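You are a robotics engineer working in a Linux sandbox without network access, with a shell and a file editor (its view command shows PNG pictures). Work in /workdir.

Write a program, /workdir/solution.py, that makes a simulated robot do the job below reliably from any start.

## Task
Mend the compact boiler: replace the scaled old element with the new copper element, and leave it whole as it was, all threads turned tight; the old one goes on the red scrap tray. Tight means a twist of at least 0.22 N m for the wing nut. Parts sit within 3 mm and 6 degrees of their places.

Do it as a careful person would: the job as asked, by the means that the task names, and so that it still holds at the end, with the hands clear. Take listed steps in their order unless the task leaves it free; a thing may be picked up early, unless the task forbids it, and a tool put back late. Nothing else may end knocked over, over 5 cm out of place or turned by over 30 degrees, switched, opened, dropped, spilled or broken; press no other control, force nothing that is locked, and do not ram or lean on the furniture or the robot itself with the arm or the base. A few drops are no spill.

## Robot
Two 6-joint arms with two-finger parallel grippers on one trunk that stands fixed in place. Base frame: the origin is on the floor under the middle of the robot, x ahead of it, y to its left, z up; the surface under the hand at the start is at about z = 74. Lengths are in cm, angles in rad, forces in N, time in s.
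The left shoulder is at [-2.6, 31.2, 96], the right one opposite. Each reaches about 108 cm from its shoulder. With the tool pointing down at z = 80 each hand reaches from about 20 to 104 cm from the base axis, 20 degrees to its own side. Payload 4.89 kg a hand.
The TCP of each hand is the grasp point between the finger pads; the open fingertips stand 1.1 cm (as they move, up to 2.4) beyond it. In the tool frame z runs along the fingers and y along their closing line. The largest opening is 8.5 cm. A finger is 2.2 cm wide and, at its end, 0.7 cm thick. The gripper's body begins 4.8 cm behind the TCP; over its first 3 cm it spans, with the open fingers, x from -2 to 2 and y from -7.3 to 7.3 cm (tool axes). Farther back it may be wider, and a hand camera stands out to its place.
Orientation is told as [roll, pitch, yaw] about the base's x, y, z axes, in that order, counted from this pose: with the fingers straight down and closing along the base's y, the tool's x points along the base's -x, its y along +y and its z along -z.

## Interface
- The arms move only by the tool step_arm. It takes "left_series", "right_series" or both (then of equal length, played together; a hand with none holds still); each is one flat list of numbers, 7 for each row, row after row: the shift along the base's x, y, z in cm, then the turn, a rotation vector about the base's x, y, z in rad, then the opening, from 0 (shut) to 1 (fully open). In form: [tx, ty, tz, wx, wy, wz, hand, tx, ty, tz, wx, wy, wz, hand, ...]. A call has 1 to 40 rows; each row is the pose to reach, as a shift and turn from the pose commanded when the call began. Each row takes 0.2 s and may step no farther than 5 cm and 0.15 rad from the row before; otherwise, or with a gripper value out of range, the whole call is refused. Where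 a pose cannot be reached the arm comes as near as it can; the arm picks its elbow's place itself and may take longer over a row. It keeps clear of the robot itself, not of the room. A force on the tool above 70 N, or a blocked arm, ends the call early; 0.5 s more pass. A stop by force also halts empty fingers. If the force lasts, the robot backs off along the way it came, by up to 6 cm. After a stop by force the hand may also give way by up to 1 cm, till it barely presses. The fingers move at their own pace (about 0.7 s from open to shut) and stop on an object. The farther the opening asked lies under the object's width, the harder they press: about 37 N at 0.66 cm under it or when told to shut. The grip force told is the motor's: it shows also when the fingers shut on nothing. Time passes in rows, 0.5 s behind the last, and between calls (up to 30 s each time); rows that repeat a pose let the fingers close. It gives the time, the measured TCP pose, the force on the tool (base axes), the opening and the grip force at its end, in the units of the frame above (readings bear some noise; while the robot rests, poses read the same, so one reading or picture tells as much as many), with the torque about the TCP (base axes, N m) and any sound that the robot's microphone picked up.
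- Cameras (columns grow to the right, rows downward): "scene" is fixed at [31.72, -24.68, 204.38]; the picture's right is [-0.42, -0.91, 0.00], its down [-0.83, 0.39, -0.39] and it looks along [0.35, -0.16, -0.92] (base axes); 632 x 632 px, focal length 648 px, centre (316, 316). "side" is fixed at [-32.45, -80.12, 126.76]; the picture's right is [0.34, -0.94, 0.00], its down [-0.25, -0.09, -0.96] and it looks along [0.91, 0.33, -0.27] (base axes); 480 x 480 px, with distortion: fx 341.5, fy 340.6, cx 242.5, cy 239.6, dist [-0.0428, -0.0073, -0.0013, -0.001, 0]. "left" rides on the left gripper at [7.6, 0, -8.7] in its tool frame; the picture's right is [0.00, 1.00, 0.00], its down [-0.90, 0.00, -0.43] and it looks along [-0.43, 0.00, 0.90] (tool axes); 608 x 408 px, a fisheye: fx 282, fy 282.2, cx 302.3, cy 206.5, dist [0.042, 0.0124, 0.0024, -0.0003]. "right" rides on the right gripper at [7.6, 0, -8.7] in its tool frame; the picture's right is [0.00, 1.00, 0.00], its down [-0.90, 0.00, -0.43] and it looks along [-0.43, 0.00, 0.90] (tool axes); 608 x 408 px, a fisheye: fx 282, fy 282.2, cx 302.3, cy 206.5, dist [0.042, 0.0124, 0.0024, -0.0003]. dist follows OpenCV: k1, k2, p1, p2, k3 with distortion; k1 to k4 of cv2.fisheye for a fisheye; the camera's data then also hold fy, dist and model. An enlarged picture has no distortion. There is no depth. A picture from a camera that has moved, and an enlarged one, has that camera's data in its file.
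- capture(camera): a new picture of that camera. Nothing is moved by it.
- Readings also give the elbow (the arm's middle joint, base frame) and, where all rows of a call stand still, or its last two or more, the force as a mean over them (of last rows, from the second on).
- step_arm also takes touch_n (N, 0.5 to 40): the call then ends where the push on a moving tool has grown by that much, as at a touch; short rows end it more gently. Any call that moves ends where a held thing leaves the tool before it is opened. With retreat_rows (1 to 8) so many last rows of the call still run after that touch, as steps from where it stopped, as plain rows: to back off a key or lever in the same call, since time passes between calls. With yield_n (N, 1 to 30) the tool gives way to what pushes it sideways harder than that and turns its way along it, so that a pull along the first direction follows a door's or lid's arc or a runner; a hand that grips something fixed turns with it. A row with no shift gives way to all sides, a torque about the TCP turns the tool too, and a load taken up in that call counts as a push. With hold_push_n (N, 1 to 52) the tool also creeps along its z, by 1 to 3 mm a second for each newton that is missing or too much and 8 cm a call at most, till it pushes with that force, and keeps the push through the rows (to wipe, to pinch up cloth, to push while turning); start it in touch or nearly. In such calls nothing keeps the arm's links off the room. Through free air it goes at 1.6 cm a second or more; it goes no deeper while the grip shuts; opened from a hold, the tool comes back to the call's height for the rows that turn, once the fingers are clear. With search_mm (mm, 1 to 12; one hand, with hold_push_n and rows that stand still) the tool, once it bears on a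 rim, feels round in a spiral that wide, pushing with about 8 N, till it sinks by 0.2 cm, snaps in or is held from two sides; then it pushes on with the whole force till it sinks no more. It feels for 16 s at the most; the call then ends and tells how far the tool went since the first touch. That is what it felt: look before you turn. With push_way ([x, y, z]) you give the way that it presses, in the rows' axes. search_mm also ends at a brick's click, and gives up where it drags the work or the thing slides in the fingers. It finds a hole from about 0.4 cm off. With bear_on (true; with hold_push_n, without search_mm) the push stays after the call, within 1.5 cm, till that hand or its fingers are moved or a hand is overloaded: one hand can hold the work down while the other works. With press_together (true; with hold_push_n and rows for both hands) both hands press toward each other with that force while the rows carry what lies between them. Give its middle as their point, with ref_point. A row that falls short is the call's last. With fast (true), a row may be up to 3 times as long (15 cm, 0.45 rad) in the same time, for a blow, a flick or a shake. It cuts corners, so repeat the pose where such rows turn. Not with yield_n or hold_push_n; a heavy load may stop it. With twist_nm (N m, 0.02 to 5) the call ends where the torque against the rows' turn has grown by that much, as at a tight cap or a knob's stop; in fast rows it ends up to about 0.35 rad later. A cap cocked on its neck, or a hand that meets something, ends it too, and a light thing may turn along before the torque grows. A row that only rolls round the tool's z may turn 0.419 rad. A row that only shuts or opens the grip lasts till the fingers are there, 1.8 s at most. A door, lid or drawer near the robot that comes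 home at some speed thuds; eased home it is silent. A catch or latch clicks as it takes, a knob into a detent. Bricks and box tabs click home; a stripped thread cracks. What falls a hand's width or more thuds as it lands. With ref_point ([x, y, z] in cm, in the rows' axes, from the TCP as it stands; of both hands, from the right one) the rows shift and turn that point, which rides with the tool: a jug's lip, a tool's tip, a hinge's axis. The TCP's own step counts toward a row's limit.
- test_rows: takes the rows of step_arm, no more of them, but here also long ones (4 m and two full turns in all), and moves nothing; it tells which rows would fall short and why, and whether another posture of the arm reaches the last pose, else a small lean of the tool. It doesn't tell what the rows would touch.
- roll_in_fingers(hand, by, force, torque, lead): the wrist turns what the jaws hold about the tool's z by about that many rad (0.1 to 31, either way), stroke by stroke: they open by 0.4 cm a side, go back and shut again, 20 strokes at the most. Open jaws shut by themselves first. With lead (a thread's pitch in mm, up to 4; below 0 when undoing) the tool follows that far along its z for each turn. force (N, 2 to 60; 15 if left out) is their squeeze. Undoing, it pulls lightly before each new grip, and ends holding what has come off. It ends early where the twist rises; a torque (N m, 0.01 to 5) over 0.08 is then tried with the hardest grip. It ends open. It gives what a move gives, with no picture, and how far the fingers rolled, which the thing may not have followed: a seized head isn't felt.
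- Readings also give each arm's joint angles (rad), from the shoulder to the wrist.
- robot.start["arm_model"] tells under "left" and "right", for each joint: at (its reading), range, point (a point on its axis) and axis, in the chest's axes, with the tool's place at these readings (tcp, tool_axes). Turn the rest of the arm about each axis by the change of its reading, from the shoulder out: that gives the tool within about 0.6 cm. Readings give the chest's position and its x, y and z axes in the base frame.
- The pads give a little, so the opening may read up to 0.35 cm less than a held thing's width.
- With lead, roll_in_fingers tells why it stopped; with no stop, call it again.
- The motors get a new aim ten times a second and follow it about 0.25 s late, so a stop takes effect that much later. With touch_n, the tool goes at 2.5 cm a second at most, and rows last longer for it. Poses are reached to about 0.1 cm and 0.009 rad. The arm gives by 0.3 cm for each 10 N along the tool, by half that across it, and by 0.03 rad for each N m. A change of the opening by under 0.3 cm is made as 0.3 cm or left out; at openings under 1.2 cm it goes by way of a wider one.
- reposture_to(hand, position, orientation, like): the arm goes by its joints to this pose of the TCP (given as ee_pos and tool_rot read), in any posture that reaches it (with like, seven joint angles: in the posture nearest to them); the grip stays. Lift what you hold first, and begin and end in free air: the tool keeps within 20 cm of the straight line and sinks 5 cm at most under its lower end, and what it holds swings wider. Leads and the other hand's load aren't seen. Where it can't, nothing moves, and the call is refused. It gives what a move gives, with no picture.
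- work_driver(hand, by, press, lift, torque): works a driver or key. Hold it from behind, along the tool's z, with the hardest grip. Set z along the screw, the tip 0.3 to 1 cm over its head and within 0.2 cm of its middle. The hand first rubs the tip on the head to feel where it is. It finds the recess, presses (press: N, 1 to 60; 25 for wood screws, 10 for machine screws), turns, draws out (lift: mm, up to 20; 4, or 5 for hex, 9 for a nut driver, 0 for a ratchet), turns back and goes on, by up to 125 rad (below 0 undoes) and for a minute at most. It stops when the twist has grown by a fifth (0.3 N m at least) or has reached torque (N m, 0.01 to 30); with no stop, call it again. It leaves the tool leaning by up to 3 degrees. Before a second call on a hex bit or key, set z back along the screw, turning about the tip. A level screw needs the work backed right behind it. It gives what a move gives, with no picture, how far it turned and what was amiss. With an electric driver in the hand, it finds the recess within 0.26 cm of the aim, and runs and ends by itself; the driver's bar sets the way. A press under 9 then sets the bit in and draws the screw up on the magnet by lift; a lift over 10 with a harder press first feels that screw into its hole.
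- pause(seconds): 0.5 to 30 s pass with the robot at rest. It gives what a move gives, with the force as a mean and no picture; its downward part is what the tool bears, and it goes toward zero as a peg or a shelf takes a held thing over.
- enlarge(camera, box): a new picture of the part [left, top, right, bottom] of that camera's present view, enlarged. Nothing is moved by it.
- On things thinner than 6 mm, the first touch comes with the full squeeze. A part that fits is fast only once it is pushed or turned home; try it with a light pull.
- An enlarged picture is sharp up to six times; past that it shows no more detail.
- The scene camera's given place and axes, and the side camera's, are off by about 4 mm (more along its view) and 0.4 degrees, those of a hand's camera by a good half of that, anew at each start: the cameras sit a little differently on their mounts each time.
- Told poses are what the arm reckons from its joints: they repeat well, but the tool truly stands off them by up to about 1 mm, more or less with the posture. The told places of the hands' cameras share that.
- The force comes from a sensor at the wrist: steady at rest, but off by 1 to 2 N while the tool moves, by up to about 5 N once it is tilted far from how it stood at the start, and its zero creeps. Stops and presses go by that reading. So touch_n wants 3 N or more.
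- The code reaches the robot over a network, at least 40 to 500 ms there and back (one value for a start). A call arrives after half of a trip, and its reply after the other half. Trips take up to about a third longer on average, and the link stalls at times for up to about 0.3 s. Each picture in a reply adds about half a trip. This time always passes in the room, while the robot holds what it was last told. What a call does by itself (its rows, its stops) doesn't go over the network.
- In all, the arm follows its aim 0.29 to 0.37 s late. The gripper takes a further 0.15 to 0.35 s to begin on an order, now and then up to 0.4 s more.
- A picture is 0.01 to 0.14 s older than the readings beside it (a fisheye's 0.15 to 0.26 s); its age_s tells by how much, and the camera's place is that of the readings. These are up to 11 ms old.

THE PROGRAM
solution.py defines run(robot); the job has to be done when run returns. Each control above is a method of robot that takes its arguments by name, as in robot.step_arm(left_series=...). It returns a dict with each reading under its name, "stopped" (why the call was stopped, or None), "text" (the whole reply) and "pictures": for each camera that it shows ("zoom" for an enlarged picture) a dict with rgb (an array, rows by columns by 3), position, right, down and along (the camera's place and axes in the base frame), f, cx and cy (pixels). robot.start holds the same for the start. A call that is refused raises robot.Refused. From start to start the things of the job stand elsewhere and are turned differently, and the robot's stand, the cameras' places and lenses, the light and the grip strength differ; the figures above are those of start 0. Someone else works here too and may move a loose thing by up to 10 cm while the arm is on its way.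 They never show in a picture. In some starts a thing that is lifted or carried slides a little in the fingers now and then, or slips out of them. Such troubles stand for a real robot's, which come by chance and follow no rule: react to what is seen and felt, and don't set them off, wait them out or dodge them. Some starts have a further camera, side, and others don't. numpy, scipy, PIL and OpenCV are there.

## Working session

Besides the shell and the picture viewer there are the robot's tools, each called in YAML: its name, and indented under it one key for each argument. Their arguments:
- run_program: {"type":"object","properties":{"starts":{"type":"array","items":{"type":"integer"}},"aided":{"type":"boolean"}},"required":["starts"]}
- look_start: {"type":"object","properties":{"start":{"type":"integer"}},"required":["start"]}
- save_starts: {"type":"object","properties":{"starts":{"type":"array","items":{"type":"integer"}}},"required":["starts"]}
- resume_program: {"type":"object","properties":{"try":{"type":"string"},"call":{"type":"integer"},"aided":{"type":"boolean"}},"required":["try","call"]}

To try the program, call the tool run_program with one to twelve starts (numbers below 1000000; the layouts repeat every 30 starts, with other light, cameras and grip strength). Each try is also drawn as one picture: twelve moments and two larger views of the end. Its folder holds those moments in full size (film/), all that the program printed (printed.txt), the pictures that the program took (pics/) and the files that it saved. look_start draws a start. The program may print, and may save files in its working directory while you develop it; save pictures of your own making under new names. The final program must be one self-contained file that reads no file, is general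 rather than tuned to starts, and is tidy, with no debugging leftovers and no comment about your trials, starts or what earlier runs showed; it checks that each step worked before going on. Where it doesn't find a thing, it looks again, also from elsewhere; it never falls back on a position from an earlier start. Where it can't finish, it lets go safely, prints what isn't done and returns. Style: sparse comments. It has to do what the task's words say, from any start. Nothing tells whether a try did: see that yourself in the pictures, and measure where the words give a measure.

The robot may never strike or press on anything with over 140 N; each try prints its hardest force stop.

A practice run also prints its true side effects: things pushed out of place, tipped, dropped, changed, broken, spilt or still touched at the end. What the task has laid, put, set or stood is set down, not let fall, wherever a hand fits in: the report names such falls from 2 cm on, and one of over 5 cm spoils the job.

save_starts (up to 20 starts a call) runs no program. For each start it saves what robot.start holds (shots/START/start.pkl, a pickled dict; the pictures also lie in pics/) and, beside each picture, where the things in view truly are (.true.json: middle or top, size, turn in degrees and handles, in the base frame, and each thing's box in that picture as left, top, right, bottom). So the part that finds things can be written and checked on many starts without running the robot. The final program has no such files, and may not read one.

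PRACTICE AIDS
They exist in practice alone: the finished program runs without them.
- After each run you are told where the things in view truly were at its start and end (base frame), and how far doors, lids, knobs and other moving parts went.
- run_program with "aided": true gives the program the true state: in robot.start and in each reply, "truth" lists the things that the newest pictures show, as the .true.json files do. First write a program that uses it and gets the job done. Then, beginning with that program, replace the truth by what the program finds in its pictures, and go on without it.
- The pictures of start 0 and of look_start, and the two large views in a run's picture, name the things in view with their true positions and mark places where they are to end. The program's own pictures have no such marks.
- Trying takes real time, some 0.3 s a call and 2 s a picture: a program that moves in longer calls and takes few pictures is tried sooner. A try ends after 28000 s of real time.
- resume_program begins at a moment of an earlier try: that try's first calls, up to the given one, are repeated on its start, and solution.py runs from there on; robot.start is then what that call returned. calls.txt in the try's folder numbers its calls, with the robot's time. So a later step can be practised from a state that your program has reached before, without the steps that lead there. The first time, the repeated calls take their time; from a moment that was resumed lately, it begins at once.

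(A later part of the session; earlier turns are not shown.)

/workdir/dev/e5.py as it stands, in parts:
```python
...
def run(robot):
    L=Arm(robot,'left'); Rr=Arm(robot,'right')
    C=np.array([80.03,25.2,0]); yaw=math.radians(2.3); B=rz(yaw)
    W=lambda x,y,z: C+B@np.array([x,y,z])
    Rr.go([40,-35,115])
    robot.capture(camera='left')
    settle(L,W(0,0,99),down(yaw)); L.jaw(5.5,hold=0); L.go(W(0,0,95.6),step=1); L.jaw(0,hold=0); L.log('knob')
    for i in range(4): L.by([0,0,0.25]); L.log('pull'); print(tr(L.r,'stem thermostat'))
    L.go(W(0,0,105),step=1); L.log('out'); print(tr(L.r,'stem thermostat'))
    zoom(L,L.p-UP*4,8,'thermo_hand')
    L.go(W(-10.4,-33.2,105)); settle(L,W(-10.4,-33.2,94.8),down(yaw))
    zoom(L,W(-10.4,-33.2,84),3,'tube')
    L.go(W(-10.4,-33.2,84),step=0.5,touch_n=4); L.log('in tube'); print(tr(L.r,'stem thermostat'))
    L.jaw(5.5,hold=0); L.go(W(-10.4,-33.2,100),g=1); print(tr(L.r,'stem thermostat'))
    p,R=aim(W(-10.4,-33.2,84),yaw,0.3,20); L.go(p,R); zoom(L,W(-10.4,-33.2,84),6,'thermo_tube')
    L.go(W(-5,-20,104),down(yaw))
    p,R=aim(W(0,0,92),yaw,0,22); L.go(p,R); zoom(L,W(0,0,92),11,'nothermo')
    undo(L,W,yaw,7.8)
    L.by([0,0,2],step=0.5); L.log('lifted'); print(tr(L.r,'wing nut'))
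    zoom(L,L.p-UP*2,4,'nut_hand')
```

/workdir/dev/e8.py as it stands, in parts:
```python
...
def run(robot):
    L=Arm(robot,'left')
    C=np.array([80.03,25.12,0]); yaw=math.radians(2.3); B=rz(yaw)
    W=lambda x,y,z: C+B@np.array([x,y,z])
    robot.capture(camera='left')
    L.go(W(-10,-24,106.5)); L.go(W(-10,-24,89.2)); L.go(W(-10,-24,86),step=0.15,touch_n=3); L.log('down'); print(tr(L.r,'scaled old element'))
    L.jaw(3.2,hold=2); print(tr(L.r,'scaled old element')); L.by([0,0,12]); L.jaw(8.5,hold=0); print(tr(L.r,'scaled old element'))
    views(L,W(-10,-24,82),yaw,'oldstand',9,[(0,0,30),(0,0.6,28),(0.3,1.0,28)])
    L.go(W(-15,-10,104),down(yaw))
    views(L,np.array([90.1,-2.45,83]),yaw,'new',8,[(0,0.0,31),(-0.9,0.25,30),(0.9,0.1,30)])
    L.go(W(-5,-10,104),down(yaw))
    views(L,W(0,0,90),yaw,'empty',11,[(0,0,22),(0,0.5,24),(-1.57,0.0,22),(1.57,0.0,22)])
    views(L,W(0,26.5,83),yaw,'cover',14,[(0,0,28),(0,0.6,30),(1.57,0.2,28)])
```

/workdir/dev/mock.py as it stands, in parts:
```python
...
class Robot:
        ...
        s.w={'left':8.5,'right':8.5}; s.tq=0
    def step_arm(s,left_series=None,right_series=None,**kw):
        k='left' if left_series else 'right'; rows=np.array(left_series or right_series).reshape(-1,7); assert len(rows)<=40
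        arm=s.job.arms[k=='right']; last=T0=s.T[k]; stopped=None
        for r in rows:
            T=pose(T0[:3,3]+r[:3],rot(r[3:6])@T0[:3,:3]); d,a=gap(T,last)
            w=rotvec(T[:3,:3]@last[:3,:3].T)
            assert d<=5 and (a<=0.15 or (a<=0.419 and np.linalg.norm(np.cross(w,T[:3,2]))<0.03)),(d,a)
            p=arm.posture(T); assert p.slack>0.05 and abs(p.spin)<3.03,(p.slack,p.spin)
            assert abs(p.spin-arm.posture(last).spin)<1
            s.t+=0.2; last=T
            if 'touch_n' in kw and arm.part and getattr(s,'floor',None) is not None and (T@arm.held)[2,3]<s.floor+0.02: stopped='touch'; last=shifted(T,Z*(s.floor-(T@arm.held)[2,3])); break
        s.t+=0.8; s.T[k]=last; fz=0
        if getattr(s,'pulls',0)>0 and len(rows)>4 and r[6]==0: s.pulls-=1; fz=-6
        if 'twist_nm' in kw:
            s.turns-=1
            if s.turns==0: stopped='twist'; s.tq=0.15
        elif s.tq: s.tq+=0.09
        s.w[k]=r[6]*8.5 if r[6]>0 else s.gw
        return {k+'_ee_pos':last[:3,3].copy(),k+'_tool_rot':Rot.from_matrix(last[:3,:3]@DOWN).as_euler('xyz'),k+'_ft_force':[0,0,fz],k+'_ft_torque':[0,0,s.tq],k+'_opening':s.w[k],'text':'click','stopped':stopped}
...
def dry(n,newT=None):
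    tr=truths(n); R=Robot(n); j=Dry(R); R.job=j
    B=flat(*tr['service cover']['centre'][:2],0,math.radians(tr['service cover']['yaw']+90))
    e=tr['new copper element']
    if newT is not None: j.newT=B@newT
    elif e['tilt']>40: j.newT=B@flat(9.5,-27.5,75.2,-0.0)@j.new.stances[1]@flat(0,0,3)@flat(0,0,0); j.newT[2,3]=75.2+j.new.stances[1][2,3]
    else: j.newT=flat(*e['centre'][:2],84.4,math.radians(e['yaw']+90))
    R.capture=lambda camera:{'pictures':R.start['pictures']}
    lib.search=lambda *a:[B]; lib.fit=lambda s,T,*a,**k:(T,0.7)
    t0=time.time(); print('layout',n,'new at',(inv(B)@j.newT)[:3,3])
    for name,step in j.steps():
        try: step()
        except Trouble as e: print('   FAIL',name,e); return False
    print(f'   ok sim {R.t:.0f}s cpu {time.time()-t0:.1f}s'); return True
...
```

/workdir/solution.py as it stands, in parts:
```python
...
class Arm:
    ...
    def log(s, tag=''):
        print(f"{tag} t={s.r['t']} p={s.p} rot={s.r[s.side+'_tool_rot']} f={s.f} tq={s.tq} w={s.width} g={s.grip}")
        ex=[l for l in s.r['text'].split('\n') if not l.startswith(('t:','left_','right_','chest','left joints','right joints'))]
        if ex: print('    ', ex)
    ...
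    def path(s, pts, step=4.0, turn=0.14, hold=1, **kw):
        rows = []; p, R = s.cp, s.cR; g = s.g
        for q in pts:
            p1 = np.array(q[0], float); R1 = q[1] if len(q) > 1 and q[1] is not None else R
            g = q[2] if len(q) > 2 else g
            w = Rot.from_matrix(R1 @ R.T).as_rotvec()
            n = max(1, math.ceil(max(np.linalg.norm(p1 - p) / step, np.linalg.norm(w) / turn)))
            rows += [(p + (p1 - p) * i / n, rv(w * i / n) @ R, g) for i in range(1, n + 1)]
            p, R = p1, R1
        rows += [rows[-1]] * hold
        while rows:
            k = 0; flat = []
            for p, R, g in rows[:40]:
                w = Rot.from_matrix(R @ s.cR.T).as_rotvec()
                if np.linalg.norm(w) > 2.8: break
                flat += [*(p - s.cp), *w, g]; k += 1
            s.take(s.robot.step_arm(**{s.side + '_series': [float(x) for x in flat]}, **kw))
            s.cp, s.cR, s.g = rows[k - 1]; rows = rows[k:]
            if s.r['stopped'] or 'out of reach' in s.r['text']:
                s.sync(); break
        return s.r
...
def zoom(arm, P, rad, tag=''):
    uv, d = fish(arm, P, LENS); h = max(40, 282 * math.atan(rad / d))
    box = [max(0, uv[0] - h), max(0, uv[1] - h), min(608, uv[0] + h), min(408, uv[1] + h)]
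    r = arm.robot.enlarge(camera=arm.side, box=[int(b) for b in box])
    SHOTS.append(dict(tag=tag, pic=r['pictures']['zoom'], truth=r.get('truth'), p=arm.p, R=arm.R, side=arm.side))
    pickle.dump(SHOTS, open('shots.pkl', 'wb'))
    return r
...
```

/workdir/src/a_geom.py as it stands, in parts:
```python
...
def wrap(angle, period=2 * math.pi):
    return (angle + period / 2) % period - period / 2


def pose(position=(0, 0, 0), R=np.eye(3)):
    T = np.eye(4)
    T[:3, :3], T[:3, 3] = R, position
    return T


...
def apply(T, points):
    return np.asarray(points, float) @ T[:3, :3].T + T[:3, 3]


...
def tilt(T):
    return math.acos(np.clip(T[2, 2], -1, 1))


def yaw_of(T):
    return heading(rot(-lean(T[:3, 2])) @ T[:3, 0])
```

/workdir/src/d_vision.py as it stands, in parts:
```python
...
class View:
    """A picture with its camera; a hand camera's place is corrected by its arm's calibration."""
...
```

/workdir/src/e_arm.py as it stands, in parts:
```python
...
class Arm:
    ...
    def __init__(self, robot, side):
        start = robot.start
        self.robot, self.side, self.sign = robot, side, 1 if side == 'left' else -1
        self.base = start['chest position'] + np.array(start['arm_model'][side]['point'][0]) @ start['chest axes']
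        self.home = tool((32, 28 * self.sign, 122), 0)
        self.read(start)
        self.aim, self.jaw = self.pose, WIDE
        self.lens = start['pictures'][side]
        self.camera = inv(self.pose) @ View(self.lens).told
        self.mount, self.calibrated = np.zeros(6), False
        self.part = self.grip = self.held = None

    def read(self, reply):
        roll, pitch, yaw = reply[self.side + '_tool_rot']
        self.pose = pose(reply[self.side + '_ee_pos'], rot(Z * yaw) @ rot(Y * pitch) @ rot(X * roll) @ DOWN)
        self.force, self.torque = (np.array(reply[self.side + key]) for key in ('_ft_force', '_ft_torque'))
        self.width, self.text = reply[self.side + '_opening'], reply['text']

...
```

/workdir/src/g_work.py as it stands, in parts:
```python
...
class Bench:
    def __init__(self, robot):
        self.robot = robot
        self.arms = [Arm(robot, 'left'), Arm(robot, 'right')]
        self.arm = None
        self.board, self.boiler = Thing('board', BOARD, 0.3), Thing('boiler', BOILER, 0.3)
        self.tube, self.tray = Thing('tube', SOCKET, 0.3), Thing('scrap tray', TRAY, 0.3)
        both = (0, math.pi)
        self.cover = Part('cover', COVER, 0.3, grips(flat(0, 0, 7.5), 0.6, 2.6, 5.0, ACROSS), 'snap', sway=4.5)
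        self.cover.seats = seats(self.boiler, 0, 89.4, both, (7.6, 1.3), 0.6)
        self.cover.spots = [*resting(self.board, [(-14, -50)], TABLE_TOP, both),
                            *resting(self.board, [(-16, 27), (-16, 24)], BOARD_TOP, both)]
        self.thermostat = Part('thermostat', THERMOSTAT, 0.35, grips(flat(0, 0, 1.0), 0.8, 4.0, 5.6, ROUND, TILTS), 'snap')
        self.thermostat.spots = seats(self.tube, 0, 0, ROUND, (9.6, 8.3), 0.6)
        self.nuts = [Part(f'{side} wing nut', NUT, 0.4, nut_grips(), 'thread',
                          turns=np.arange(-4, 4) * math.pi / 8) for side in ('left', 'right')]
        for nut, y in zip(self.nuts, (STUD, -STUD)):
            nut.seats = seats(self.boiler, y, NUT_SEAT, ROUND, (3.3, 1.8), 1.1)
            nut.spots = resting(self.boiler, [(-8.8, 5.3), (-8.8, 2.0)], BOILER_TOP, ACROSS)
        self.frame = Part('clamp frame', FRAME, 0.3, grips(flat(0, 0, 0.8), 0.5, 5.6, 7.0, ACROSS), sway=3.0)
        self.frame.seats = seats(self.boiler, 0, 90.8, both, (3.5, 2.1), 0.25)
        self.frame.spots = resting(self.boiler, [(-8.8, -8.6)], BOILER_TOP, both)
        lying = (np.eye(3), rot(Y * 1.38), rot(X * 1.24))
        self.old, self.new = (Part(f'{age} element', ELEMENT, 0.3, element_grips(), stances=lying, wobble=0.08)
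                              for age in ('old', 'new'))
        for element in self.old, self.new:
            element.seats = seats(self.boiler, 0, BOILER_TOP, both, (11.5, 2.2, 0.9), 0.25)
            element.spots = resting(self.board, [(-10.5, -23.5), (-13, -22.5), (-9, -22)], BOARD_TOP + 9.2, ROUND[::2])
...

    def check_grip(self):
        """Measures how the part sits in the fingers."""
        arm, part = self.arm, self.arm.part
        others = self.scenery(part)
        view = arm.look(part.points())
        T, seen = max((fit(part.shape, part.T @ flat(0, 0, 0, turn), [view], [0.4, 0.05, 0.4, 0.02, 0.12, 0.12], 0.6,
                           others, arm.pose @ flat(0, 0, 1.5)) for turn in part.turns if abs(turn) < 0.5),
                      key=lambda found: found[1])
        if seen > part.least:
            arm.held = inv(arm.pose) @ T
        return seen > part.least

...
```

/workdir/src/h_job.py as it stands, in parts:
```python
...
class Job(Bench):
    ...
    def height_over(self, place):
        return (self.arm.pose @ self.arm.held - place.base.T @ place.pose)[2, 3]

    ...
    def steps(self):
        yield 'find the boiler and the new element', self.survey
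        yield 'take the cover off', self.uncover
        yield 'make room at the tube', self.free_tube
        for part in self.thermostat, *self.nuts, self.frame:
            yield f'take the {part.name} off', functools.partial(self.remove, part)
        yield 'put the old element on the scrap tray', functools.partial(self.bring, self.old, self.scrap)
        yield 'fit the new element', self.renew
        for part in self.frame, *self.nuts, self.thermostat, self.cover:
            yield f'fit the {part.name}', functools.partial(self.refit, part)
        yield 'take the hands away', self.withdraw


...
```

```bash
cd /workdir && cat > dev/hooks.py <<'E'

# ================================================================ development hooks
import pickle, sys, time, traceback
np.set_printoptions(precision=2, suppress=True, linewidth=220)
_LOG = open('log.txt', 'w'); _REC = []; _S = dict(call=0, t=0, truth={}, job=None)
def _log(*a): print(f"[{_S['call']:4d} {_S['t']:6.1f}]", *a, file=_LOG, flush=True)
_NAMES = {'cover': 'service cover', 'thermostat': 'stem thermostat', 'left wing nut': 'wing nut', 'right wing nut': 'wing nut', 'clamp frame': 'clamp frame',
          'old element': 'scaled old element', 'new element': 'new copper element', 'scrap tray': 'scrap tray', 'boiler': 'compact boiler'}
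class _Robot:
    def __init__(s, r): s.r = r; s.start = r.start; s.Refused = r.Refused; s.note(r.start)
    def note(s, rep):
        _S['t'] = rep.get('t', _S['t'])
        if rep.get('truth') is not None: _S['truth'] = rep['truth']
    def __getattr__(s, name):
        def call(**kw):
            rep = getattr(s.r, name)(**kw); _S['call'] += 1; s.note(rep)
            for p in (rep.get('pictures') or {}).values(): p['call'] = _S['call']
            if name == 'step_arm':
                side = 'left' if 'left_series' in kw else 'right'; ser = kw[side + '_series']; job = _S['job']
                B = inv(job.board.T) if job and job.board.T is not None else np.eye(4)
                ex = [l for l in rep['text'].split('\n') if not l.startswith(('t:', 'left_', 'right_', 'chest', 'left joints', 'right joints'))]
                _log(f"   {side[0]} n={len(ser)//7} {({k: v for k, v in kw.items() if 'series' not in k}) or ''} p={apply(B, rep[side+'_ee_pos'])} r={np.array(rep[side+'_tool_rot'])}",
                     f"f={np.array(rep[side+'_ft_force'])} tz={rep[side+'_ft_torque'][2]} w={rep[side+'_opening']} g={rep[side+'_grasp_force']}", ' | '.join(ex).replace("; the commanded pose now lies on the row's line, as far along as the tool got", '')[:260])
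            return rep
        return call
def _vs(thing, T):
    c = [t for t in _S['truth'] or [] if t['name'] == _NAMES.get(thing.name) and 'centre' in t]
    if not c: return ''
    m = apply(T, thing.shape.middle); t = min(c, key=lambda t: np.linalg.norm(t['centre'] - m))
    return f"ERR {m - t['centre']} yaw {math.degrees(wrap(yaw_of(T) - math.radians(t['yaw'] + 90), math.pi)):.1f} tilt {math.degrees(tilt(T)):.1f}/{t.get('tilt')}"
_fit = fit; _LAST = []
def fit(shape, start, views, spread, reach, others=(), axes=None, calibrate=None):
    T, seen = _fit(shape, start, views, spread, reach, others, axes, calibrate)
    names = {id(v): k for k, v in globals().items() if isinstance(v, Shape)}
    _LAST.append(dict(shape=names[id(shape)], start=start, T=T, seen=seen, spread=spread, reach=reach, axes=axes, others=[(names[id(s)], P) for s, P in others],
                      views=[dict(lens={k: x for k, x in v.lens.items() if k != 'rgb'}, tool=v.tool, width=v.width, mount=v.arm.mount.copy() if v.arm else None) for v in views]))
    return T, seen
_vinit = View.__init__
def _vi(s, picture, arm=None): _vinit(s, picture, arm); s.width = arm.width if arm else None
View.__init__ = _vi
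def _wrap(name, who):
    f = getattr(Job, name)
    def g(s, *a, **k):
        del _LAST[:]; thing = who(s, *a)
        try: return f(s, *a, **k)
        finally:
            if _LAST:
                r = _LAST[-1] if name == 'calibrate' else max(_LAST, key=lambda r: r['seen']); r.update(kind=name, name=thing.name, truth=_S['truth'], call=_S['call']); _REC.append(r)
                pickle.dump(_REC, open('fits.pkl', 'wb'))
                L = inv(s.board.T) @ r['T']; d = (r['T'] - r['start'])[:3, 3]
                _log(f"{name} {thing.name}: seen {r['seen']:.2f} at {L[:3,3]} yaw {math.degrees(yaw_of(L)):.1f} moved {d} {_vs(thing, r['T'])}", np.r_[s.arm.mount[:3], 100 * s.arm.mount[3:]] if name == 'calibrate' else '')
            del _LAST[:]
    setattr(Job, name, g)
_wrap('check', lambda s, t, *a: t); _wrap('check_grip', lambda s: s.arm.part); _wrap('calibrate', lambda s: s.boiler)
_face = Job.face
def _f(s, *a):
    if len(_LAST) > 3 and s.board.T is not None and _LAST[-1]['shape'] != 'BENCH':
        rs = sorted(_LAST, key=lambda r: -r['seen']); _log('finds', [(round(r['seen'], 2), (inv(s.board.T) @ r['T'])[:3, 3], round(tilt(r['T']), 2)) for r in rs[:4]])
        rs[0].update(kind='scan', name=rs[0]['shape'], truth=_S['truth'], call=_S['call']); _REC.append(rs[0]); del _LAST[:]
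    return _face(s, *a)
Job.face = _f
def _say(name):
    f = getattr(Job, name)
    def g(s, *a, **k):
        _log('>>', name, *[x.name if isinstance(x, Thing) else (x.base.name, x.pose[:3, 3]) if isinstance(x, Place) else '' for x in a])
        r = f(s, *a, **k)
        if name in ('lower', 'press'): _log('<<', name, r, 'height', round(s.height_over(a[0]), 2), _vs(s.arm.part, s.arm.pose @ s.arm.held))
        return r
    setattr(Job, name, g)
for _n in ('pick', 'put', 'lower', 'press', 'unscrew', 'screw', 'locate', 'scan', 'let_go'): _say(_n)
_jinit = Job.__init__
def _ji(s, robot): _S['job'] = s; _jinit(s, robot)
Job.__init__ = _ji
_print = print
def print(*a, **k):
    if 'file' not in k: _log('PRINT', *a); a = (f"[{_S['call']} {_S['t']}]", *a)
    _print(*a, **k)
_run = run
def run(robot):
    try: _run(_Robot(robot))
    except Exception: print(traceback.format_exc()[-900:])
E
cat > dev/build.sh <<'E'
#!/bin/bash
# build.sh [final | extra.py]
cd /workdir
python - "$@" <<'P'
import sys,glob
s='\n\n\n'.join(open(f).read().strip('\n') for f in sorted(glob.glob('src/[a-z]_*.py')))+'\n'
if sys.argv[1:]!=['final']:
    s+=open('dev/hooks.py').read()
    for f in sys.argv[1:]: s+=open(f).read()
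compile(s,'solution.py','exec'); open('solution.py','w').write(s); print(len(s.split('\n')),'lines')
P
E
chmod +x dev/build.sh
cat > dev/x1.py <<'E'
def _steps(self):
    yield 'survey', self.survey
    yield 'uncover', self.uncover
    yield 'tube', self.free_tube
    yield 'thermo out', functools.partial(self.remove, self.thermostat)
    yield 'thermo in', functools.partial(self.refit, self.thermostat)
    yield 'cover on', functools.partial(self.refit, self.cover)
    yield 'away', self.withdraw
Job.steps=_steps
E
dev/build.sh dev/x1.py
```

```text
1311 lines
```

run_program:
  starts: [0,2,7,13]
  aided: true

```text
start 0: the program ran to its end; ended at 182 s after 111 calls; force stops 0; side effects: sh cover is still touched; picture: runs/012_start0/film.png
truly, at the start (base frame, cm): new copper element middle [73.3, -59.2, 81.2], turned -171.0 degrees; service cover middle [80.9, -31.1, 93.6], turned -125.0 degrees; red scrap tray top [95.9, -9.3, 75.6], turned -125.0 degrees
truly, at the end (base frame, cm): new copper element middle [73.3, -59.2, 81.2], turned -171.0 degrees; service cover middle [81.1, -31.1, 101.1], turned -125.0 degrees; scaled old element middle [80.9, -31.1, 87.1], turned -125.0 degrees; red scrap tray top [95.9, -9.3, 75.6], turned -125.0 degrees; compact boiler middle [81.7, -31.6, 83.9], turned -125.0 degrees; repair board middle [79.9, -30.4, 79.7], turned -125.0 degrees; scrap tray middle [95.9, -9.3, 76.7], turned -125.0 degrees
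[111 181.6] Trying again: the boiler is not where it was.
[111 181.6] Stopped: still holding. Not done: cover on; away.

start 2: the program ran to its end; ended at 256 s after 136 calls; force stops 0; side effects: none; picture: runs/012_start2/film.png
truly, at the start (base frame, cm): new copper element middle [88.9, -29.5, 79.2], turned -2.0 degrees; service cover middle [82.7, -0.9, 93.6], turned -103.0 degrees; red scrap tray top [88.9, 24.8, 75.6], turned -103.0 degrees
truly, at the end (base frame, cm): new copper element middle [88.9, -29.5, 79.2], turned -2.0 degrees; service cover middle [82.8, -0.9, 93.6], turned -104.0 degrees; red scrap tray top [88.9, 24.8, 75.6], turned -103.0 degrees
[136 255.5] The boiler is mended.

start 7: the program ran to its end; ended at 213 s after 113 calls; force stops 0; side effects: sh cover is still touched; picture: runs/012_start7/film.png
truly, at the start (base frame, cm): new copper element middle [99.4, -6.6, 81.2], turned -134.0 degrees; service cover middle [86.6, 20.3, 93.6], turned -85.0 degrees; red scrap tray top [84.2, 46.7, 75.6], turned -85.0 degrees; scrap tray middle [84.2, 46.7, 76.7], turned -85.0 degrees
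truly, at the end (base frame, cm): new copper element middle [99.5, -6.6, 81.2], turned -134.0 degrees; service cover middle [86.5, 20.4, 101.1], turned -85.0 degrees; red scrap tray top [84.2, 46.7, 75.6], turned -85.0 degrees; compact boiler middle [87.5, 20.4, 83.9], turned -85.0 degrees; repair board middle [85.4, 20.2, 79.7], turned -85.0 degrees; scrap tray middle [84.2, 46.7, 76.7], turned -85.0 degrees
[113 212.6] Trying again: the boiler is not where it was.
[113 212.6] Stopped: still holding. Not done: cover on; away.

start 13: the program ran to its end; ended at 218 s after 129 calls; force stops 0; side effects: sh cover is still touched; picture: runs/012_start13/film.png
truly, at the start (base frame, cm): new copper element middle [66.0, -40.3, 81.2], turned -90.0 degrees; service cover middle [87.7, -20.0, 93.6], turned -122.0 degrees; red scrap tray top [101.8, 2.4, 75.6], turned -122.0 degrees
truly, at the end (base frame, cm): new copper element middle [66.4, -34.4, 81.2], turned -32.0 degrees; service cover middle [87.8, -19.9, 101.0], turned -122.0 degrees; scaled old element middle [87.6, -20.0, 87.1], turned -122.0 degrees; red scrap tray top [101.8, 2.4, 75.6], turned -122.0 degrees; compact boiler middle [88.5, -20.5, 83.9], turned -122.0 degrees; repair board middle [86.7, -19.3, 79.7], turned -122.0 degrees; scrap tray middle [101.8, 2.4, 76.7], turned -122.0 degrees
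[129 217.9] Trying again: the boiler is not where it was.
[129 217.9] Stopped: still holding. Not done: cover on; away.
```

```bash
cd /workdir; cut -c1-250 runs/012_start2/log.txt
```

```text
[   1    2.8]    l n=10  p=[ 31.98  27.98 122.01] r=[-0.  0. -0.] f=[ 0.2  0.1 -0.8] tz=0.0 w=8.52 g=0.0 
[   2    5.8]    r n=11  p=[ 32.02 -27.98 122.  ] r=[ 0.  0. -0.] f=[ 1.  -0.5  0.4] tz=-0.03 w=8.52 g=0.0 
[   4   13.4]    r n=27  p=[ -6.98   1.61 110.13] r=[ 0.09 -0.03 -0.8 ] f=[0.4 0.1 0.9] tz=0.0 w=8.52 g=0.2 
[   6   17.8]    r n=16  p=[ -4.98  -3.65 110.5 ] r=[0.   0.   0.51] f=[0.3 0.1 0.2] tz=-0.01 w=8.52 g=0.1 
[   8   22.1]    r n=16  p=[  0.11  -6.02 110.19] r=[-0.1  -0.03  1.81] f=[0.3 0.1 0.9] tz=0.0 w=8.52 g=0.2 
[   9   22.1] calibrate boiler: seen 0.38 at [ 0.14 -0.88 -0.  ] yaw -0.2 moved [-0.2  -0.08  0.  ] ERR [-1.12  0.17  0.3 ] yaw -0.8 tilt 0.0/0 [ 0.16 -0.15 -0.19 -0.72  0.45 -0.22]
[   9   22.1] >> locate new element
[   9   22.1] >> scan new element   
[  10   28.1]    r n=22  p=[ -3.37 -28.49  98.15] r=[0.   0.   0.21] f=[ 0.4 -0.4  0.3] tz=0.0 w=8.52 g=0.0 
[  11   28.1] finds [(np.float64(0.52), array([ 15.26, -25.93,  80.25]), 1.34), (np.float64(0.34), array([ 15.03, -25.76,  80.54]), 1.29), (np.float64(0.31), array([ 13.46, -26.52,  80.89]), 1.15), (np.float64(0.29), array([ 14.11, -23.51,  80.82]), 
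[  12   36.2]    r n=11  p=[  8.81 -28.    94.47] r=[0.   0.   0.14] f=[ 0.5 -0.2  0.6] tz=-0.02 w=8.52 g=0.1 
[  13   36.2] check new element: seen 0.51 at [ 15.86 -25.65  79.49] yaw 101.8 moved [ 0.66  0.14 -0.76] ERR [ 0.25 -0.16 -0.38] yaw 0.1 tilt 77.6/80 
[  13   36.2] >> pick cover 
[  14   40.9]    r n=17  p=[ -0.08   0.08 102.57] r=[-0.02 -0.03  1.33] f=[ 0.1 -0.1  0.3] tz=-0.02 w=5.04 g=0.1 
[  15   40.9] check cover: seen 0.62 at [ 0.08  0.05 89.39] yaw 0.1 moved [ 0.09  0.03 -0.01] ERR [ 0.24 -0.17 -0.04] yaw -0.7 tilt 0.2/0 
[  16   42.5]    r n=2  p=[  0.13   0.03 100.69] r=[-0.    0.    1.33] f=[ 0.4 -0.1  0.5] tz=0.0 w=5.04 g=0.1 
[  17   43.5]    r n=1  p=[ -0.01   0.01 100.69] r=[-0.01 -0.01  1.33] f=[ 0.2 -0.3  0.1] tz=-0.04 w=5.04 g=0.1 
[  18   44.8]    r n=1  p=[  0.02   0.05 100.75] r=[-0.01  0.    1.33] f=[ 0.3 -0.5  0.6] tz=-0.01 w=5.04 g=0.0 
[  19   45.8]    r n=1  p=[  0.02   0.03 100.67] r=[ 0.   -0.01  1.33] f=[0.4 0.1 0.7] tz=-0.02 w=5.04 g=0.0 
[  20   47.8]    r n=6 {'touch_n': 6} p=[ 0.11  0.05 98.48] r=[ 0.   -0.01  1.33] f=[ 0.3 -0.6  0.4] tz=-0.01 w=5.04 g=0.0 
[  21   48.8]    r n=1  p=[ 0.03  0.05 98.56] r=[-0.    0.    1.33] f=[ 0.  -0.1  0.5] tz=-0.03 w=5.04 g=0.0 
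[  22   49.8]    r n=1  p=[ 0.01  0.04 98.51] r=[-0.01  0.    1.33] f=[ 0.8 -0.7  0. ] tz=-0.01 w=5.04 g=0.0 
[  23   50.8]    r n=1  p=[ 0.02  0.02 98.5 ] r=[-0.   -0.01  1.33] f=[ 0.1  0.2 -0.2] tz=0.0 w=5.04 g=0.0 
[  24   52.4]    r n=1  p=[-0.07  0.01 98.51] r=[ 0.   -0.01  1.33] f=[-2.5  0.3  0.3] tz=0.0 w=2.59 g=41.0 
[  25   55.0]    r n=9  p=[  0.08   0.06 101.47] r=[-0.01 -0.01  1.33] f=[ 0.  -0.4 -1.7] tz=-0.02 w=2.59 g=40.7 heard: pop
[  26   57.0]    r n=6  p=[  0.04   0.05 106.08] r=[-0.06 -0.06  1.33] f=[ 0.2  0.  -1.5] tz=-0.02 w=2.59 g=40.5 
[  26   57.0] >> put ('board', array([-14., -50.,  74.]))
[  26   57.0] >> lower ('board', array([-14., -50.,  74.]))
[  27   63.7]    r n=29  p=[-13.99 -50.06  85.6 ] r=[-0.   -0.    1.33] f=[ 0.2 -0.4 -1. ] tz=-0.01 w=2.59 g=40.4 
[  28   63.7] check_grip cover: seen 0.49 at [-13.8  -50.03  76.42] yaw 0.4 moved [ 0.18 -0.03 -0.06] ERR [ 0.14  0.04 -0.01] yaw -0.4 tilt 0.8/0 
[  29   65.7]    r n=4 {'touch_n': 5} p=[-14.08 -50.05  84.24] r=[ 0.01 -0.01  1.32] f=[ 0.4 -0.2 -1. ] tz=0.0 w=2.59 g=41.0 
[  30   67.8]    r n=9 {'touch_n': 3.5} p=[-14.11 -50.08  83.17] r=[ 0.01 -0.01  1.32] f=[0.4 0.2 0.1] tz=0.02 w=2.59 g=41.2 stopped in row 7 (right hand): the force on the tool changed by as much as was asked
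[  30   67.8] << lower True height -0.01 ERR [ 0.18 -0.01 -0.04] yaw 0.0 tilt 0.1/0
[  31   69.4]    r n=1  p=[-14.12 -50.09  83.17] r=[ 0.01 -0.01  1.32] f=[ 0.2 -0.1  0.1] tz=0.0 w=5.04 g=0.1 
[  32   71.4]    r n=6  p=[-14.07 -50.12  87.24] r=[ 0.01 -0.01  1.32] f=[ 0.5 -0.2  0. ] tz=0.0 w=5.04 g=0.0 
[  33   71.4] check cover: seen 0.66 at [-13.98 -49.96  73.95] yaw -0.4 moved [ 0.02  0.02 -0.05] ERR [ 0.2  -0.01 -0.07] yaw -0.1 tilt 0.0/0 
[  34   78.3]    r n=28  p=[ -3.03   1.34 103.98] r=[ 0.01 -0.01 -0.8 ] f=[0.6 0.  0.3] tz=-0.03 w=8.52 g=0.1 
[  36   82.7]    r n=16  p=[ -2.78  -1.58 104.16] r=[0.  0.  0.5] f=[0.5 0.1 0.5] tz=-0.02 w=8.52 g=0.1 
[  38   87.0]    r n=16  p=[  0.03  -2.17 104.13] r=[ 0.   -0.    1.79] f=[ 0.2  0.  -0.1] tz=-0.03 w=8.52 g=0.1 
[  39   87.0] calibrate boiler: seen 0.73 at [-0.01  0.03 -0.03] yaw -0.1 moved [-0.04  0.07 -0.  ] ERR [-1.13  0.2   0.27] yaw -0.9 tilt 0.0/0 [ 0.39  0.12 -0.24 -0.1  -0.12 -0.06]
[  39   87.0] >> pick thermostat 
[  40   93.0]    r n=21  p=[-0.74 -0.15 99.37] r=[-0.01 -0.15  0.02] f=[ 0.4 -0.4  0.9] tz=-0.01 w=5.64 g=0.1 
[  41   93.0] check thermostat: seen 0.69 at [-0.04  0.06 93.33] yaw -0.4 moved [-0.02  0.04  0.1 ] ERR [ 0.16 -0.13  0.16] yaw -1.2 tilt 0.3/0 
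[  42   94.6]    r n=2  p=[-0.56 -0.07 97.76] r=[ 0.   -0.16  0.02] f=[-0.1  0.2  0.7] tz=-0.01 w=5.64 g=0.1 
[  43   96.7]    r n=6 {'touch_n': 6} p=[-0.25 -0.08 95.62] r=[ 0.01 -0.16  0.01] f=[0.2 0.2 0.9] tz=-0.02 w=5.64 g=0.0 
[  44   97.7]    r n=1  p=[-0.26  0.06 95.54] r=[ 0.   -0.16  0.01] f=[ 0.3 -0.2  1. ] tz=0.0 w=5.64 g=0.1 
[  45   98.7]    r n=1  p=[-0.26  0.04 95.55] r=[ 0.   -0.16  0.01] f=[ 0.6 -0.1  1.1] tz=0.0 w=5.64 g=0.0 
[  46   99.7]    r n=1  p=[-0.23 -0.08 95.6 ] r=[ 0.   -0.15  0.02] f=[0.3 0.4 0.7] tz=-0.01 w=5.64 g=0.0 
[  47  101.9]    r n=1  p=[-0.24 -0.04 95.62] r=[ 0.   -0.15  0.02] f=[0.  0.1 0.6] tz=-0.02 w=3.96 g=40.6 
[  48  104.5]    r n=9  p=[-0.16  0.01 98.66] r=[ 0.   -0.15  0.02] f=[ 0.3  0.3 -0.2] tz=-0.03 w=3.96 g=40.1 heard: pop
[  49  107.0]    r n=8  p=[ -0.23  -0.02 105.22] r=[ 0.   -0.15  0.02] f=[ 0.4  0.7 -0.3] tz=-0.02 w=3.96 g=40.0 
[  49  107.0] >> put ('tube', array([0., 0., 0.]))
[  49  107.0] >> lower ('tube', array([0., 0., 0.]))
[  50  111.8]    r n=20  p=[-10.32 -33.17  95.49] r=[-0.   -0.15  0.02] f=[0.1 0.1 0.1] tz=-0.01 w=3.96 g=40.0 
[  51  111.8] check_grip thermostat: seen 0.74 at [-10.11 -33.12  93.19] yaw -2.2 moved [ 0.02 -0.   -0.05] ERR [ 0.11 -0.07  0.12] yaw -2.9 tilt 0.7/0 
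[  52  111.8] check tube: seen 0.90 at [-10.17 -32.95  83.6 ] yaw 1.3 moved [0.07 0.14 0.  ]  
[  53  113.9]    r n=2  p=[-10.38 -33.01  95.47] r=[ 0.   -0.13  0.08] f=[ 0.2  0.3 -0.2] tz=0.0 w=3.96 g=40.3 
[  54  113.9] check_grip thermostat: seen 0.73 at [-10.22 -32.95  93.19] yaw 0.0 moved [-0.    0.01  0.02] ERR [ 0.08 -0.06  0.12] yaw -3.7 tilt 0.5/1 
[  55  113.9] check tube: seen 0.89 at [-10.17 -32.94  83.61] yaw 0.3 moved [0.01 0.01 0.  ]  
[  56  116.4]    r n=4 {'touch_n': 5} p=[-10.34 -33.01  94.2 ] r=[ 0.   -0.14  0.09] f=[0.3 0.3 0.5] tz=-0.01 w=3.96 g=40.1 
[  57  117.4]    r n=1  p=[-10.34 -33.01  94.18] r=[ 0.01 -0.14  0.08] f=[0.1 0.  0.3] tz=0.01 w=3.96 g=40.1 
[  58  118.4]    r n=1  p=[-10.33 -33.01  94.17] r=[ 0.   -0.14  0.09] f=[0.4 0.  0.3] tz=0.01 w=3.96 g=40.3 
[  59  119.4]    r n=1  p=[-10.33 -33.01  94.25] r=[ 0.   -0.13  0.08] f=[0.1 0.3 0. ] tz=-0.01 w=3.96 g=40.0 
[  60  124.0]    r n=20 {'touch_n': 3.5} p=[-10.27 -33.02  86.03] r=[ 0.   -0.13  0.08] f=[0.5 0.2 1.4] tz=-0.01 w=3.96 g=40.5 stopped in row 19 (right hand): the force on the tool changed by as much as was asked
[  60  124.0] << lower True height 0.14 ERR [0.07 0.01 0.18] yaw -3.8 tilt 0.6/1
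[  61  125.4]    r n=1  p=[-10.28 -33.02  86.03] r=[ 0.   -0.13  0.08] f=[0.2 0.1 1.4] tz=-0.01 w=5.59 g=0.0 
[  62  127.2]    r n=5  p=[-10.83 -33.15  90.  ] r=[ 0.   -0.13  0.08] f=[0.4 0.1 0.3] tz=-0.03 w=5.59 g=0.0 
[  63  127.2] check thermostat: seen 0.81 at [-10.1  -32.95  83.71] yaw 1.6 moved [0.02 0.   0.1 ] ERR [ 0.04 -0.    0.14] yaw -2.1 tilt 0.4/0 
[  63  127.2] >> pick thermostat 
[  64  129.8]    r n=6  p=[-10.87 -33.24  89.96] r=[ 0.01 -0.16  0.05] f=[0.2 0.4 0.3] tz=-0.02 w=5.59 g=0.1 
[  65  129.8] check thermostat: seen 0.84 at [-10.15 -32.98  83.73] yaw 3.0 moved [-0.05 -0.02  0.02] ERR [-0.01 -0.02  0.16] yaw -0.7 tilt 0.5/0 
[  66  131.4]    r n=2  p=[-10.69 -33.13  88.08] r=[-0.   -0.16  0.07] f=[0.1 0.5 1. ] tz=-0.02 w=5.59 g=0.1 
[  67  132.4]    r n=1  p=[-10.61 -33.13  88.18] r=[ 0.   -0.16  0.08] f=[0.1 0.5 0.7] tz=-0.03 w=5.59 g=0.2 
[  68  133.4]    r n=1  p=[-10.72 -33.14  88.18] r=[ 0.   -0.16  0.08] f=[-0.3  0.   0.6] tz=-0.02 w=5.59 g=0.0 
[  69  134.5]    r n=1  p=[-10.7  -33.12  88.14] r=[-0.01 -0.16  0.07] f=[0.3 0.2 0.3] tz=-0.01 w=5.59 g=0.0 
[  70  136.5]    r n=6 {'touch_n': 6} p=[-10.41 -33.06  85.92] r=[-0.01 -0.16  0.07] f=[0.1 0.1 0.8] tz=-0.01 w=5.59 g=0.1 
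[  71  137.5]    r n=1  p=[-10.31 -33.06  86.06] r=[ 0.   -0.16  0.07] f=[0.2 0.3 0.3] tz=-0.02 w=5.59 g=0.0 
[  72  138.5]    r n=1  p=[-10.31 -33.06  85.93] r=[ 0.   -0.16  0.07] f=[0.2 0.2 0.1] tz=0.0 w=5.59 g=0.0 
[  73  139.5]    r n=1  p=[-10.31 -33.06  85.93] r=[ 0.   -0.16  0.08] f=[ 0.4 -0.1  0.5] tz=-0.01 w=5.59 g=0.0 
[  74  141.8]    r n=1  p=[-10.33 -33.07  85.94] r=[ 0.   -0.16  0.08] f=[0.  0.2 0.9] tz=-0.02 w=3.96 g=41.3 
[  75  144.4]    r n=9  p=[-10.36 -33.07  88.99] r=[ 0.   -0.16  0.08] f=[0.1 0.1 0.1] tz=-0.03 w=3.96 g=41.2 
[  76  146.8]    r n=8  p=[-10.36 -33.07  95.6 ] r=[ 0.   -0.16  0.08] f=[ 0.5  0.2 -0.5] tz=-0.04 w=3.96 g=41.1 
[  76  146.8] >> put ('old element', array([0.  , 0.  , 3.05]))
[  76  146.8] >> lower ('old element', array([0.  , 0.  , 3.05]))
[  77  151.7]    r n=20  p=[ -0.19  -0.02 105.06] r=[-0.   -0.15  0.28] f=[ 0.  -0.3  0. ] tz=0.0 w=3.96 g=41.0 
[  78  151.7] check_grip thermostat: seen 0.68 at [  0.04   0.07 102.82] yaw 15.5 moved [ 0.07 -0.02  0.02] ERR [ 0.13 -0.06  0.16] yaw -0.3 tilt 0.3/1 
[  79  151.7] check old element: seen 0.44 at [-0.23 -0.01 90.47] yaw -0.8 moved [-0.22  0.01  0.29] ERR [-0.1  -0.16  0.27] yaw -1.6 tilt 0.7/0 
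[  80  154.2]    r n=4 {'touch_n': 5} p=[ -0.39  -0.08 104.07] r=[ 0.01 -0.14  0.26] f=[0.1 0.3 0.1] tz=0.0 w=3.96 g=40.6 
[  81  155.2]    r n=1  p=[ -0.37  -0.09 104.05] r=[ 0.   -0.14  0.27] f=[0.2 0.2 0.3] tz=-0.01 w=3.96 g=40.4 
[  82  156.3]    r n=1  p=[ -0.36  -0.1  104.02] r=[ 0.01 -0.13  0.26] f=[0.  0.2 0. ] tz=0.02 w=3.96 g=40.6 
[  83  157.3]    r n=1  p=[ -0.47  -0.1  104.11] r=[ 0.01 -0.14  0.26] f=[ 0.   0.  -0.1] tz=-0.03 w=3.96 g=40.9 
[  84  158.8]    r n=20 {'touch_n': 3.5} p=[ -0.44  -0.08 103.36] r=[ 0.01 -0.14  0.26] f=[ 0.7 -0.3  0.4] tz=-0.03 w=3.96 g=40.9 stopped in row 4 (right hand): the force on the tool changed by as much as was asked
[  85  168.5]    r n=3 {'hold_push_n': 8, 'search_mm': 3, 'push_way': [0, 0, -1]} p=[-0.16 -0.04 95.67] r=[ 0.01 -0.13  0.26] f=[-1.1 -0.7  1.6] tz=-0.02 w=3.96 g=40.8 the right tool went since the first touch: [0.29, -0.03, 0.02] | stopped in row 3 
[  85  168.5] << lower True height -0.09 ERR [ 0.17 -0.18  0.06] yaw -0.3 tilt 0.9/1
[  85  168.5] >> press ('old element', array([0.  , 0.  , 3.05]))
[  86  169.9]    r n=3  p=[-0.17 -0.03 95.65] r=[ 0.01 -0.14  0.27] f=[-1.8 -1.4  7.4] tz=0.0 w=3.96 g=40.5 
[  87  171.3]    r n=3  p=[-0.16 -0.03 95.63] r=[ 0.01 -0.14  0.27] f=[-2.8 -1.7 13.8] tz=-0.01 w=3.96 g=40.5 
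[  88  172.8]    r n=3  p=[-0.22 -0.03 95.54] r=[ 0.01 -0.14  0.27] f=[-7.8 -4.8 19.3] tz=-0.03 w=3.96 g=41.8 heard: snap
[  89  174.2]    r n=3  p=[-0.21 -0.03 95.53] r=[ 0.01 -0.14  0.27] f=[-8.3 -4.5 25.9] tz=-0.03 w=3.96 g=41.1 
[  90  175.6]    r n=3  p=[-0.21 -0.03 95.53] r=[ 0.   -0.14  0.26] f=[-8.7 -5.1 32. ] tz=-0.04 w=3.96 g=41.1 
[  91  177.0]    r n=3  p=[-0.21 -0.02 95.52] r=[ 0.   -0.15  0.26] f=[-9.7 -5.3 38.5] tz=-0.09 w=3.96 g=41.0 
[  92  178.4]    r n=3  p=[-0.18 -0.03 95.39] r=[ 0.   -0.15  0.26] f=[-9.7 -5.4 43. ] tz=-0.09 w=3.96 g=40.6 
[  93  179.8]    r n=3  p=[-0.1   0.03 95.08] r=[ 0.   -0.15  0.26] f=[-4.9 -3.2 44. ] tz=-0.06 w=3.91 g=40.7 
[  94  181.2]    r n=3  p=[-0.07  0.04 94.73] r=[ 0.   -0.15  0.26] f=[-6.2 -3.2 45. ] tz=-0.05 w=3.91 g=41.1 
[  95  182.6]    r n=3  p=[-0.02  0.07 94.33] r=[ 0.   -0.16  0.26] f=[-3.5 -3.5 44.9] tz=-0.04 w=3.91 g=41.1 
[  96  184.6]    r n=6  p=[-0.01  0.07 94.33] r=[ 0.   -0.15  0.26] f=[ 0.4 -1.2  5.4] tz=-0.04 w=3.91 g=40.8 
[  96  184.6] << press True height -1.42 ERR [ 0.32 -0.1  -1.07] yaw -2.4 tilt 0.0/0
[  97  186.5]    r n=1  p=[-0.    0.06 94.33] r=[ 0.   -0.15  0.26] f=[0.5 0.1 1.1] tz=0.0 w=5.64 g=0.0 
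[  98  188.3]    r n=5  p=[-0.57 -0.23 98.06] r=[ 0.01 -0.13  0.26] f=[0.2 0.3 0.8] tz=-0.03 w=5.64 g=0.1 
[  99  188.3] check thermostat: seen 0.72 at [-0.12  0.   93.44] yaw 16.9 moved [-0.37 -0.07 -0.08] ERR [-0.04 -0.17  0.27] yaw 0.1 tilt 0.0/0 
[  99  188.3] >> pick cover 
[ 100  194.8]    r n=26  p=[-13.96 -50.03  87.04] r=[-0.01 -0.    1.33] f=[0.7 0.3 0.3] tz=-0.02 w=5.04 g=0.1 
[ 101  194.8] check cover: seen 0.64 at [-14.15 -50.07  74.03] yaw -0.4 moved [-0.19 -0.06  0.08] ERR [ 0.   -0.09  0.  ] yaw -0.2 tilt 0.4/0 
[ 102  196.4]    r n=2  p=[-14.18 -50.1   85.35] r=[0.   0.   1.32] f=[0.4 0.5 0.7] tz=-0.05 w=5.04 g=0.0 
[ 103  197.4]    r n=1  p=[-14.18 -50.1   85.36] r=[ 0.   -0.01  1.33] f=[0.5 0.5 0.9] tz=-0.05 w=5.04 g=0.0 
[ 104  198.4]    r n=1  p=[-14.19 -50.19  85.29] r=[-0.01 -0.01  1.32] f=[0.4 0.2 0.3] tz=0.0 w=5.04 g=0.0 
[ 105  199.5]    r n=1  p=[-14.19 -50.08  85.39] r=[ 0.   -0.01  1.33] f=[0.6 0.2 0.2] tz=-0.01 w=5.04 g=0.1 
[ 106  201.5]    r n=6 {'touch_n': 6} p=[-14.17 -50.1   83.16] r=[ 0.   -0.01  1.33] f=[0.5 0.2 0.7] tz=-0.04 w=5.04 g=0.0 
[ 107  202.5]    r n=1  p=[-14.16 -50.09  83.17] r=[0.   0.   1.32] f=[0.4 0.2 0.7] tz=-0.01 w=5.04 g=0.0 
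[ 108  203.5]    r n=1  p=[-14.17 -50.18  83.18] r=[-0.01 -0.01  1.33] f=[ 0.4 -0.1  0.5] tz=-0.06 w=5.04 g=0.1 
[ 109  204.6]    r n=1  p=[-14.13 -50.08  83.1 ] r=[-0.01  0.    1.32] f=[0.2 0.  0.9] tz=-0.04 w=5.04 g=0.1 
[ 110  206.8]    r n=1  p=[-14.13 -50.08  83.1 ] r=[-0.   -0.    1.32] f=[ 0.2 -0.4  0.2] tz=-0.01 w=2.59 g=40.4 
[ 111  209.4]    r n=9  p=[-14.11 -50.07  86.11] r=[-0.   -0.    1.32] f=[ 0.4 -0.1 -1.4] tz=-0.06 w=2.59 g=40.7 
[ 111  209.4] >> put ('boiler', array([ 0. ,  0. , 89.4]))
[ 111  209.4] >> lower ('boiler', array([ 0. ,  0. , 89.4]))
[ 112  216.1]    r n=29  p=[ -0.05   0.04 106.17] r=[-0.06 -0.05  1.33] f=[ 0.   0.7 -1.3] tz=-0.06 w=2.59 g=40.8 
[ 113  216.1] check_grip cover: seen 0.57 at [ 0.51  0.49 97.12] yaw 0.1 moved [ 0.02 -0.05  0.05] ERR [ 0.06 -0.23 -0.02] yaw -0.7 tilt 5.2/4 
[ 114  216.1] check boiler: seen 0.77 at [-0.    0.03 -0.02] yaw -0.2 moved [ 0.01 -0.    0.  ] ERR [-1.06  0.1   0.28] yaw -1.0 tilt 0.0/0 
[ 115  217.9]    r n=1  p=[  0.06   0.13 105.98] r=[-0.07 -0.06  1.33] f=[ 0.1 -0.3 -1.1] tz=-0.02 w=2.59 g=40.9 
[ 116  218.9]    r n=1  p=[  0.16   0.17 106.08] r=[-0.07 -0.06  1.32] f=[ 0.  -0.1 -1. ] tz=-0.03 w=2.59 g=40.4 
[ 117  219.9]    r n=1  p=[  0.07   0.1  106.  ] r=[-0.06 -0.05  1.32] f=[ 0.1  0.1 -1.1] tz=-0.03 w=2.59 g=40.2 
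[ 118  220.9]    r n=1  p=[  0.1    0.08 106.1 ] r=[-0.07 -0.06  1.33] f=[-0.1 -0.2 -0.7] tz=-0.03 w=2.59 g=40.8 
[ 119  224.6]    r n=14 {'touch_n': 5} p=[ 0.11  0.19 99.77] r=[-0.   -0.    1.33] f=[ 0.2 -0.3 -1. ] tz=-0.04 w=2.59 g=40.2 
[ 120  225.6]    r n=1  p=[ 0.04  0.09 99.77] r=[0.   0.01 1.32] f=[ 0.4  0.  -0.7] tz=-0.03 w=2.59 g=40.2 
[ 121  226.6]    r n=1  p=[ 0.16  0.14 99.78] r=[ 0.   -0.01  1.33] f=[ 0.3  0.3 -0.7] tz=-0.06 w=2.59 g=41.0 
[ 122  227.6]    r n=1  p=[ 0.05  0.16 99.69] r=[0.01 0.01 1.32] f=[ 0.2 -0.1 -1.5] tz=-0.04 w=2.59 g=40.6 
[ 123  229.7]    r n=10 {'touch_n': 3.5} p=[ 0.06  0.13 98.63] r=[0.   0.01 1.32] f=[-0.6 -0.3  0.6] tz=-0.06 w=2.59 g=40.7 stopped in row 7 (right hand): the force on the tool changed by as much as was asked
[ 123  229.7] << lower True height 0.18 ERR [ 0.02 -0.17 -0.07] yaw -0.2 tilt 0.2/1
[ 123  229.7] >> press ('boiler', array([ 0. ,  0. , 89.4]))
[ 124  231.4]    r n=3  p=[ 0.06  0.13 98.62] r=[0.   0.01 1.32] f=[-1.9 -1.   5.8] tz=-0.06 w=2.59 g=41.0 
[ 125  232.8]    r n=3  p=[ 0.04  0.11 98.58] r=[0.   0.   1.32] f=[-4.3 -2.7 11.1] tz=-0.07 w=2.59 g=40.9 
[ 126  234.3]    r n=3  p=[ 0.    0.08 98.57] r=[-0.    0.    1.32] f=[-2.8 -2.2 18.1] tz=-0.06 w=2.59 g=40.3 
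[ 127  235.7]    r n=3  p=[-0.01  0.09 98.55] r=[-0.    0.    1.32] f=[-1.7 -3.  25.2] tz=-0.05 w=2.59 g=40.8 
[ 128  237.2]    r n=3  p=[-0.03  0.05 98.46] r=[-0.    0.    1.32] f=[-5.5 -3.2 30.1] tz=-0.01 w=2.59 g=40.6 heard: snap
[ 129  238.6]    r n=3  p=[-0.03  0.05 98.46] r=[-0.    0.    1.32] f=[-3.6 -2.7 37.2] tz=-0.02 w=2.59 g=40.5 
[ 130  240.0]    r n=3  p=[-0.03  0.05 98.45] r=[-0.    0.    1.32] f=[-2.9 -2.7 44. ] tz=-0.01 w=2.59 g=41.1 
[ 131  241.5]    r n=3  p=[-0.05  0.07 98.3 ] r=[-0.    0.    1.32] f=[-1.5 -1.4 47.1] tz=0.08 w=2.59 g=40.4 
[ 132  243.7]    r n=7  p=[-0.02  0.09 98.3 ] r=[0.   0.01 1.32] f=[-5.3 -5.   4.7] tz=0.1 w=2.59 g=41.2 
[ 132  243.7] << press True height -0.15 ERR [ 0.03 -0.2  -0.2 ] yaw -0.1 tilt 0.2/0
[ 133  246.2]    r n=1  p=[-0.02  0.09 98.29] r=[0.01 0.01 1.32] f=[ 0.5 -0.2  0.5] tz=-0.03 w=5.04 g=0.1 
[ 134  248.0]    r n=5  p=[  0.03   0.17 101.98] r=[-0.02 -0.01  1.32] f=[ 0.7  0.  -0.1] tz=-0.02 w=5.04 g=0.1 
[ 135  248.0] check cover: seen 0.58 at [-0.03  0.04 89.43] yaw -0.6 moved [-0.    0.05  0.05] ERR [ 0.03 -0.17 -0.  ] yaw -0.3 tilt 0.4/0 
[ 136  255.5]    r n=31  p=[-43.02 -38.22 122.01] r=[-0. -0. -0.] f=[0.4 0.5 0.3] tz=-0.02 w=8.52 g=0.1 
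[ 136  255.5] PRINT The boiler is mended.
```

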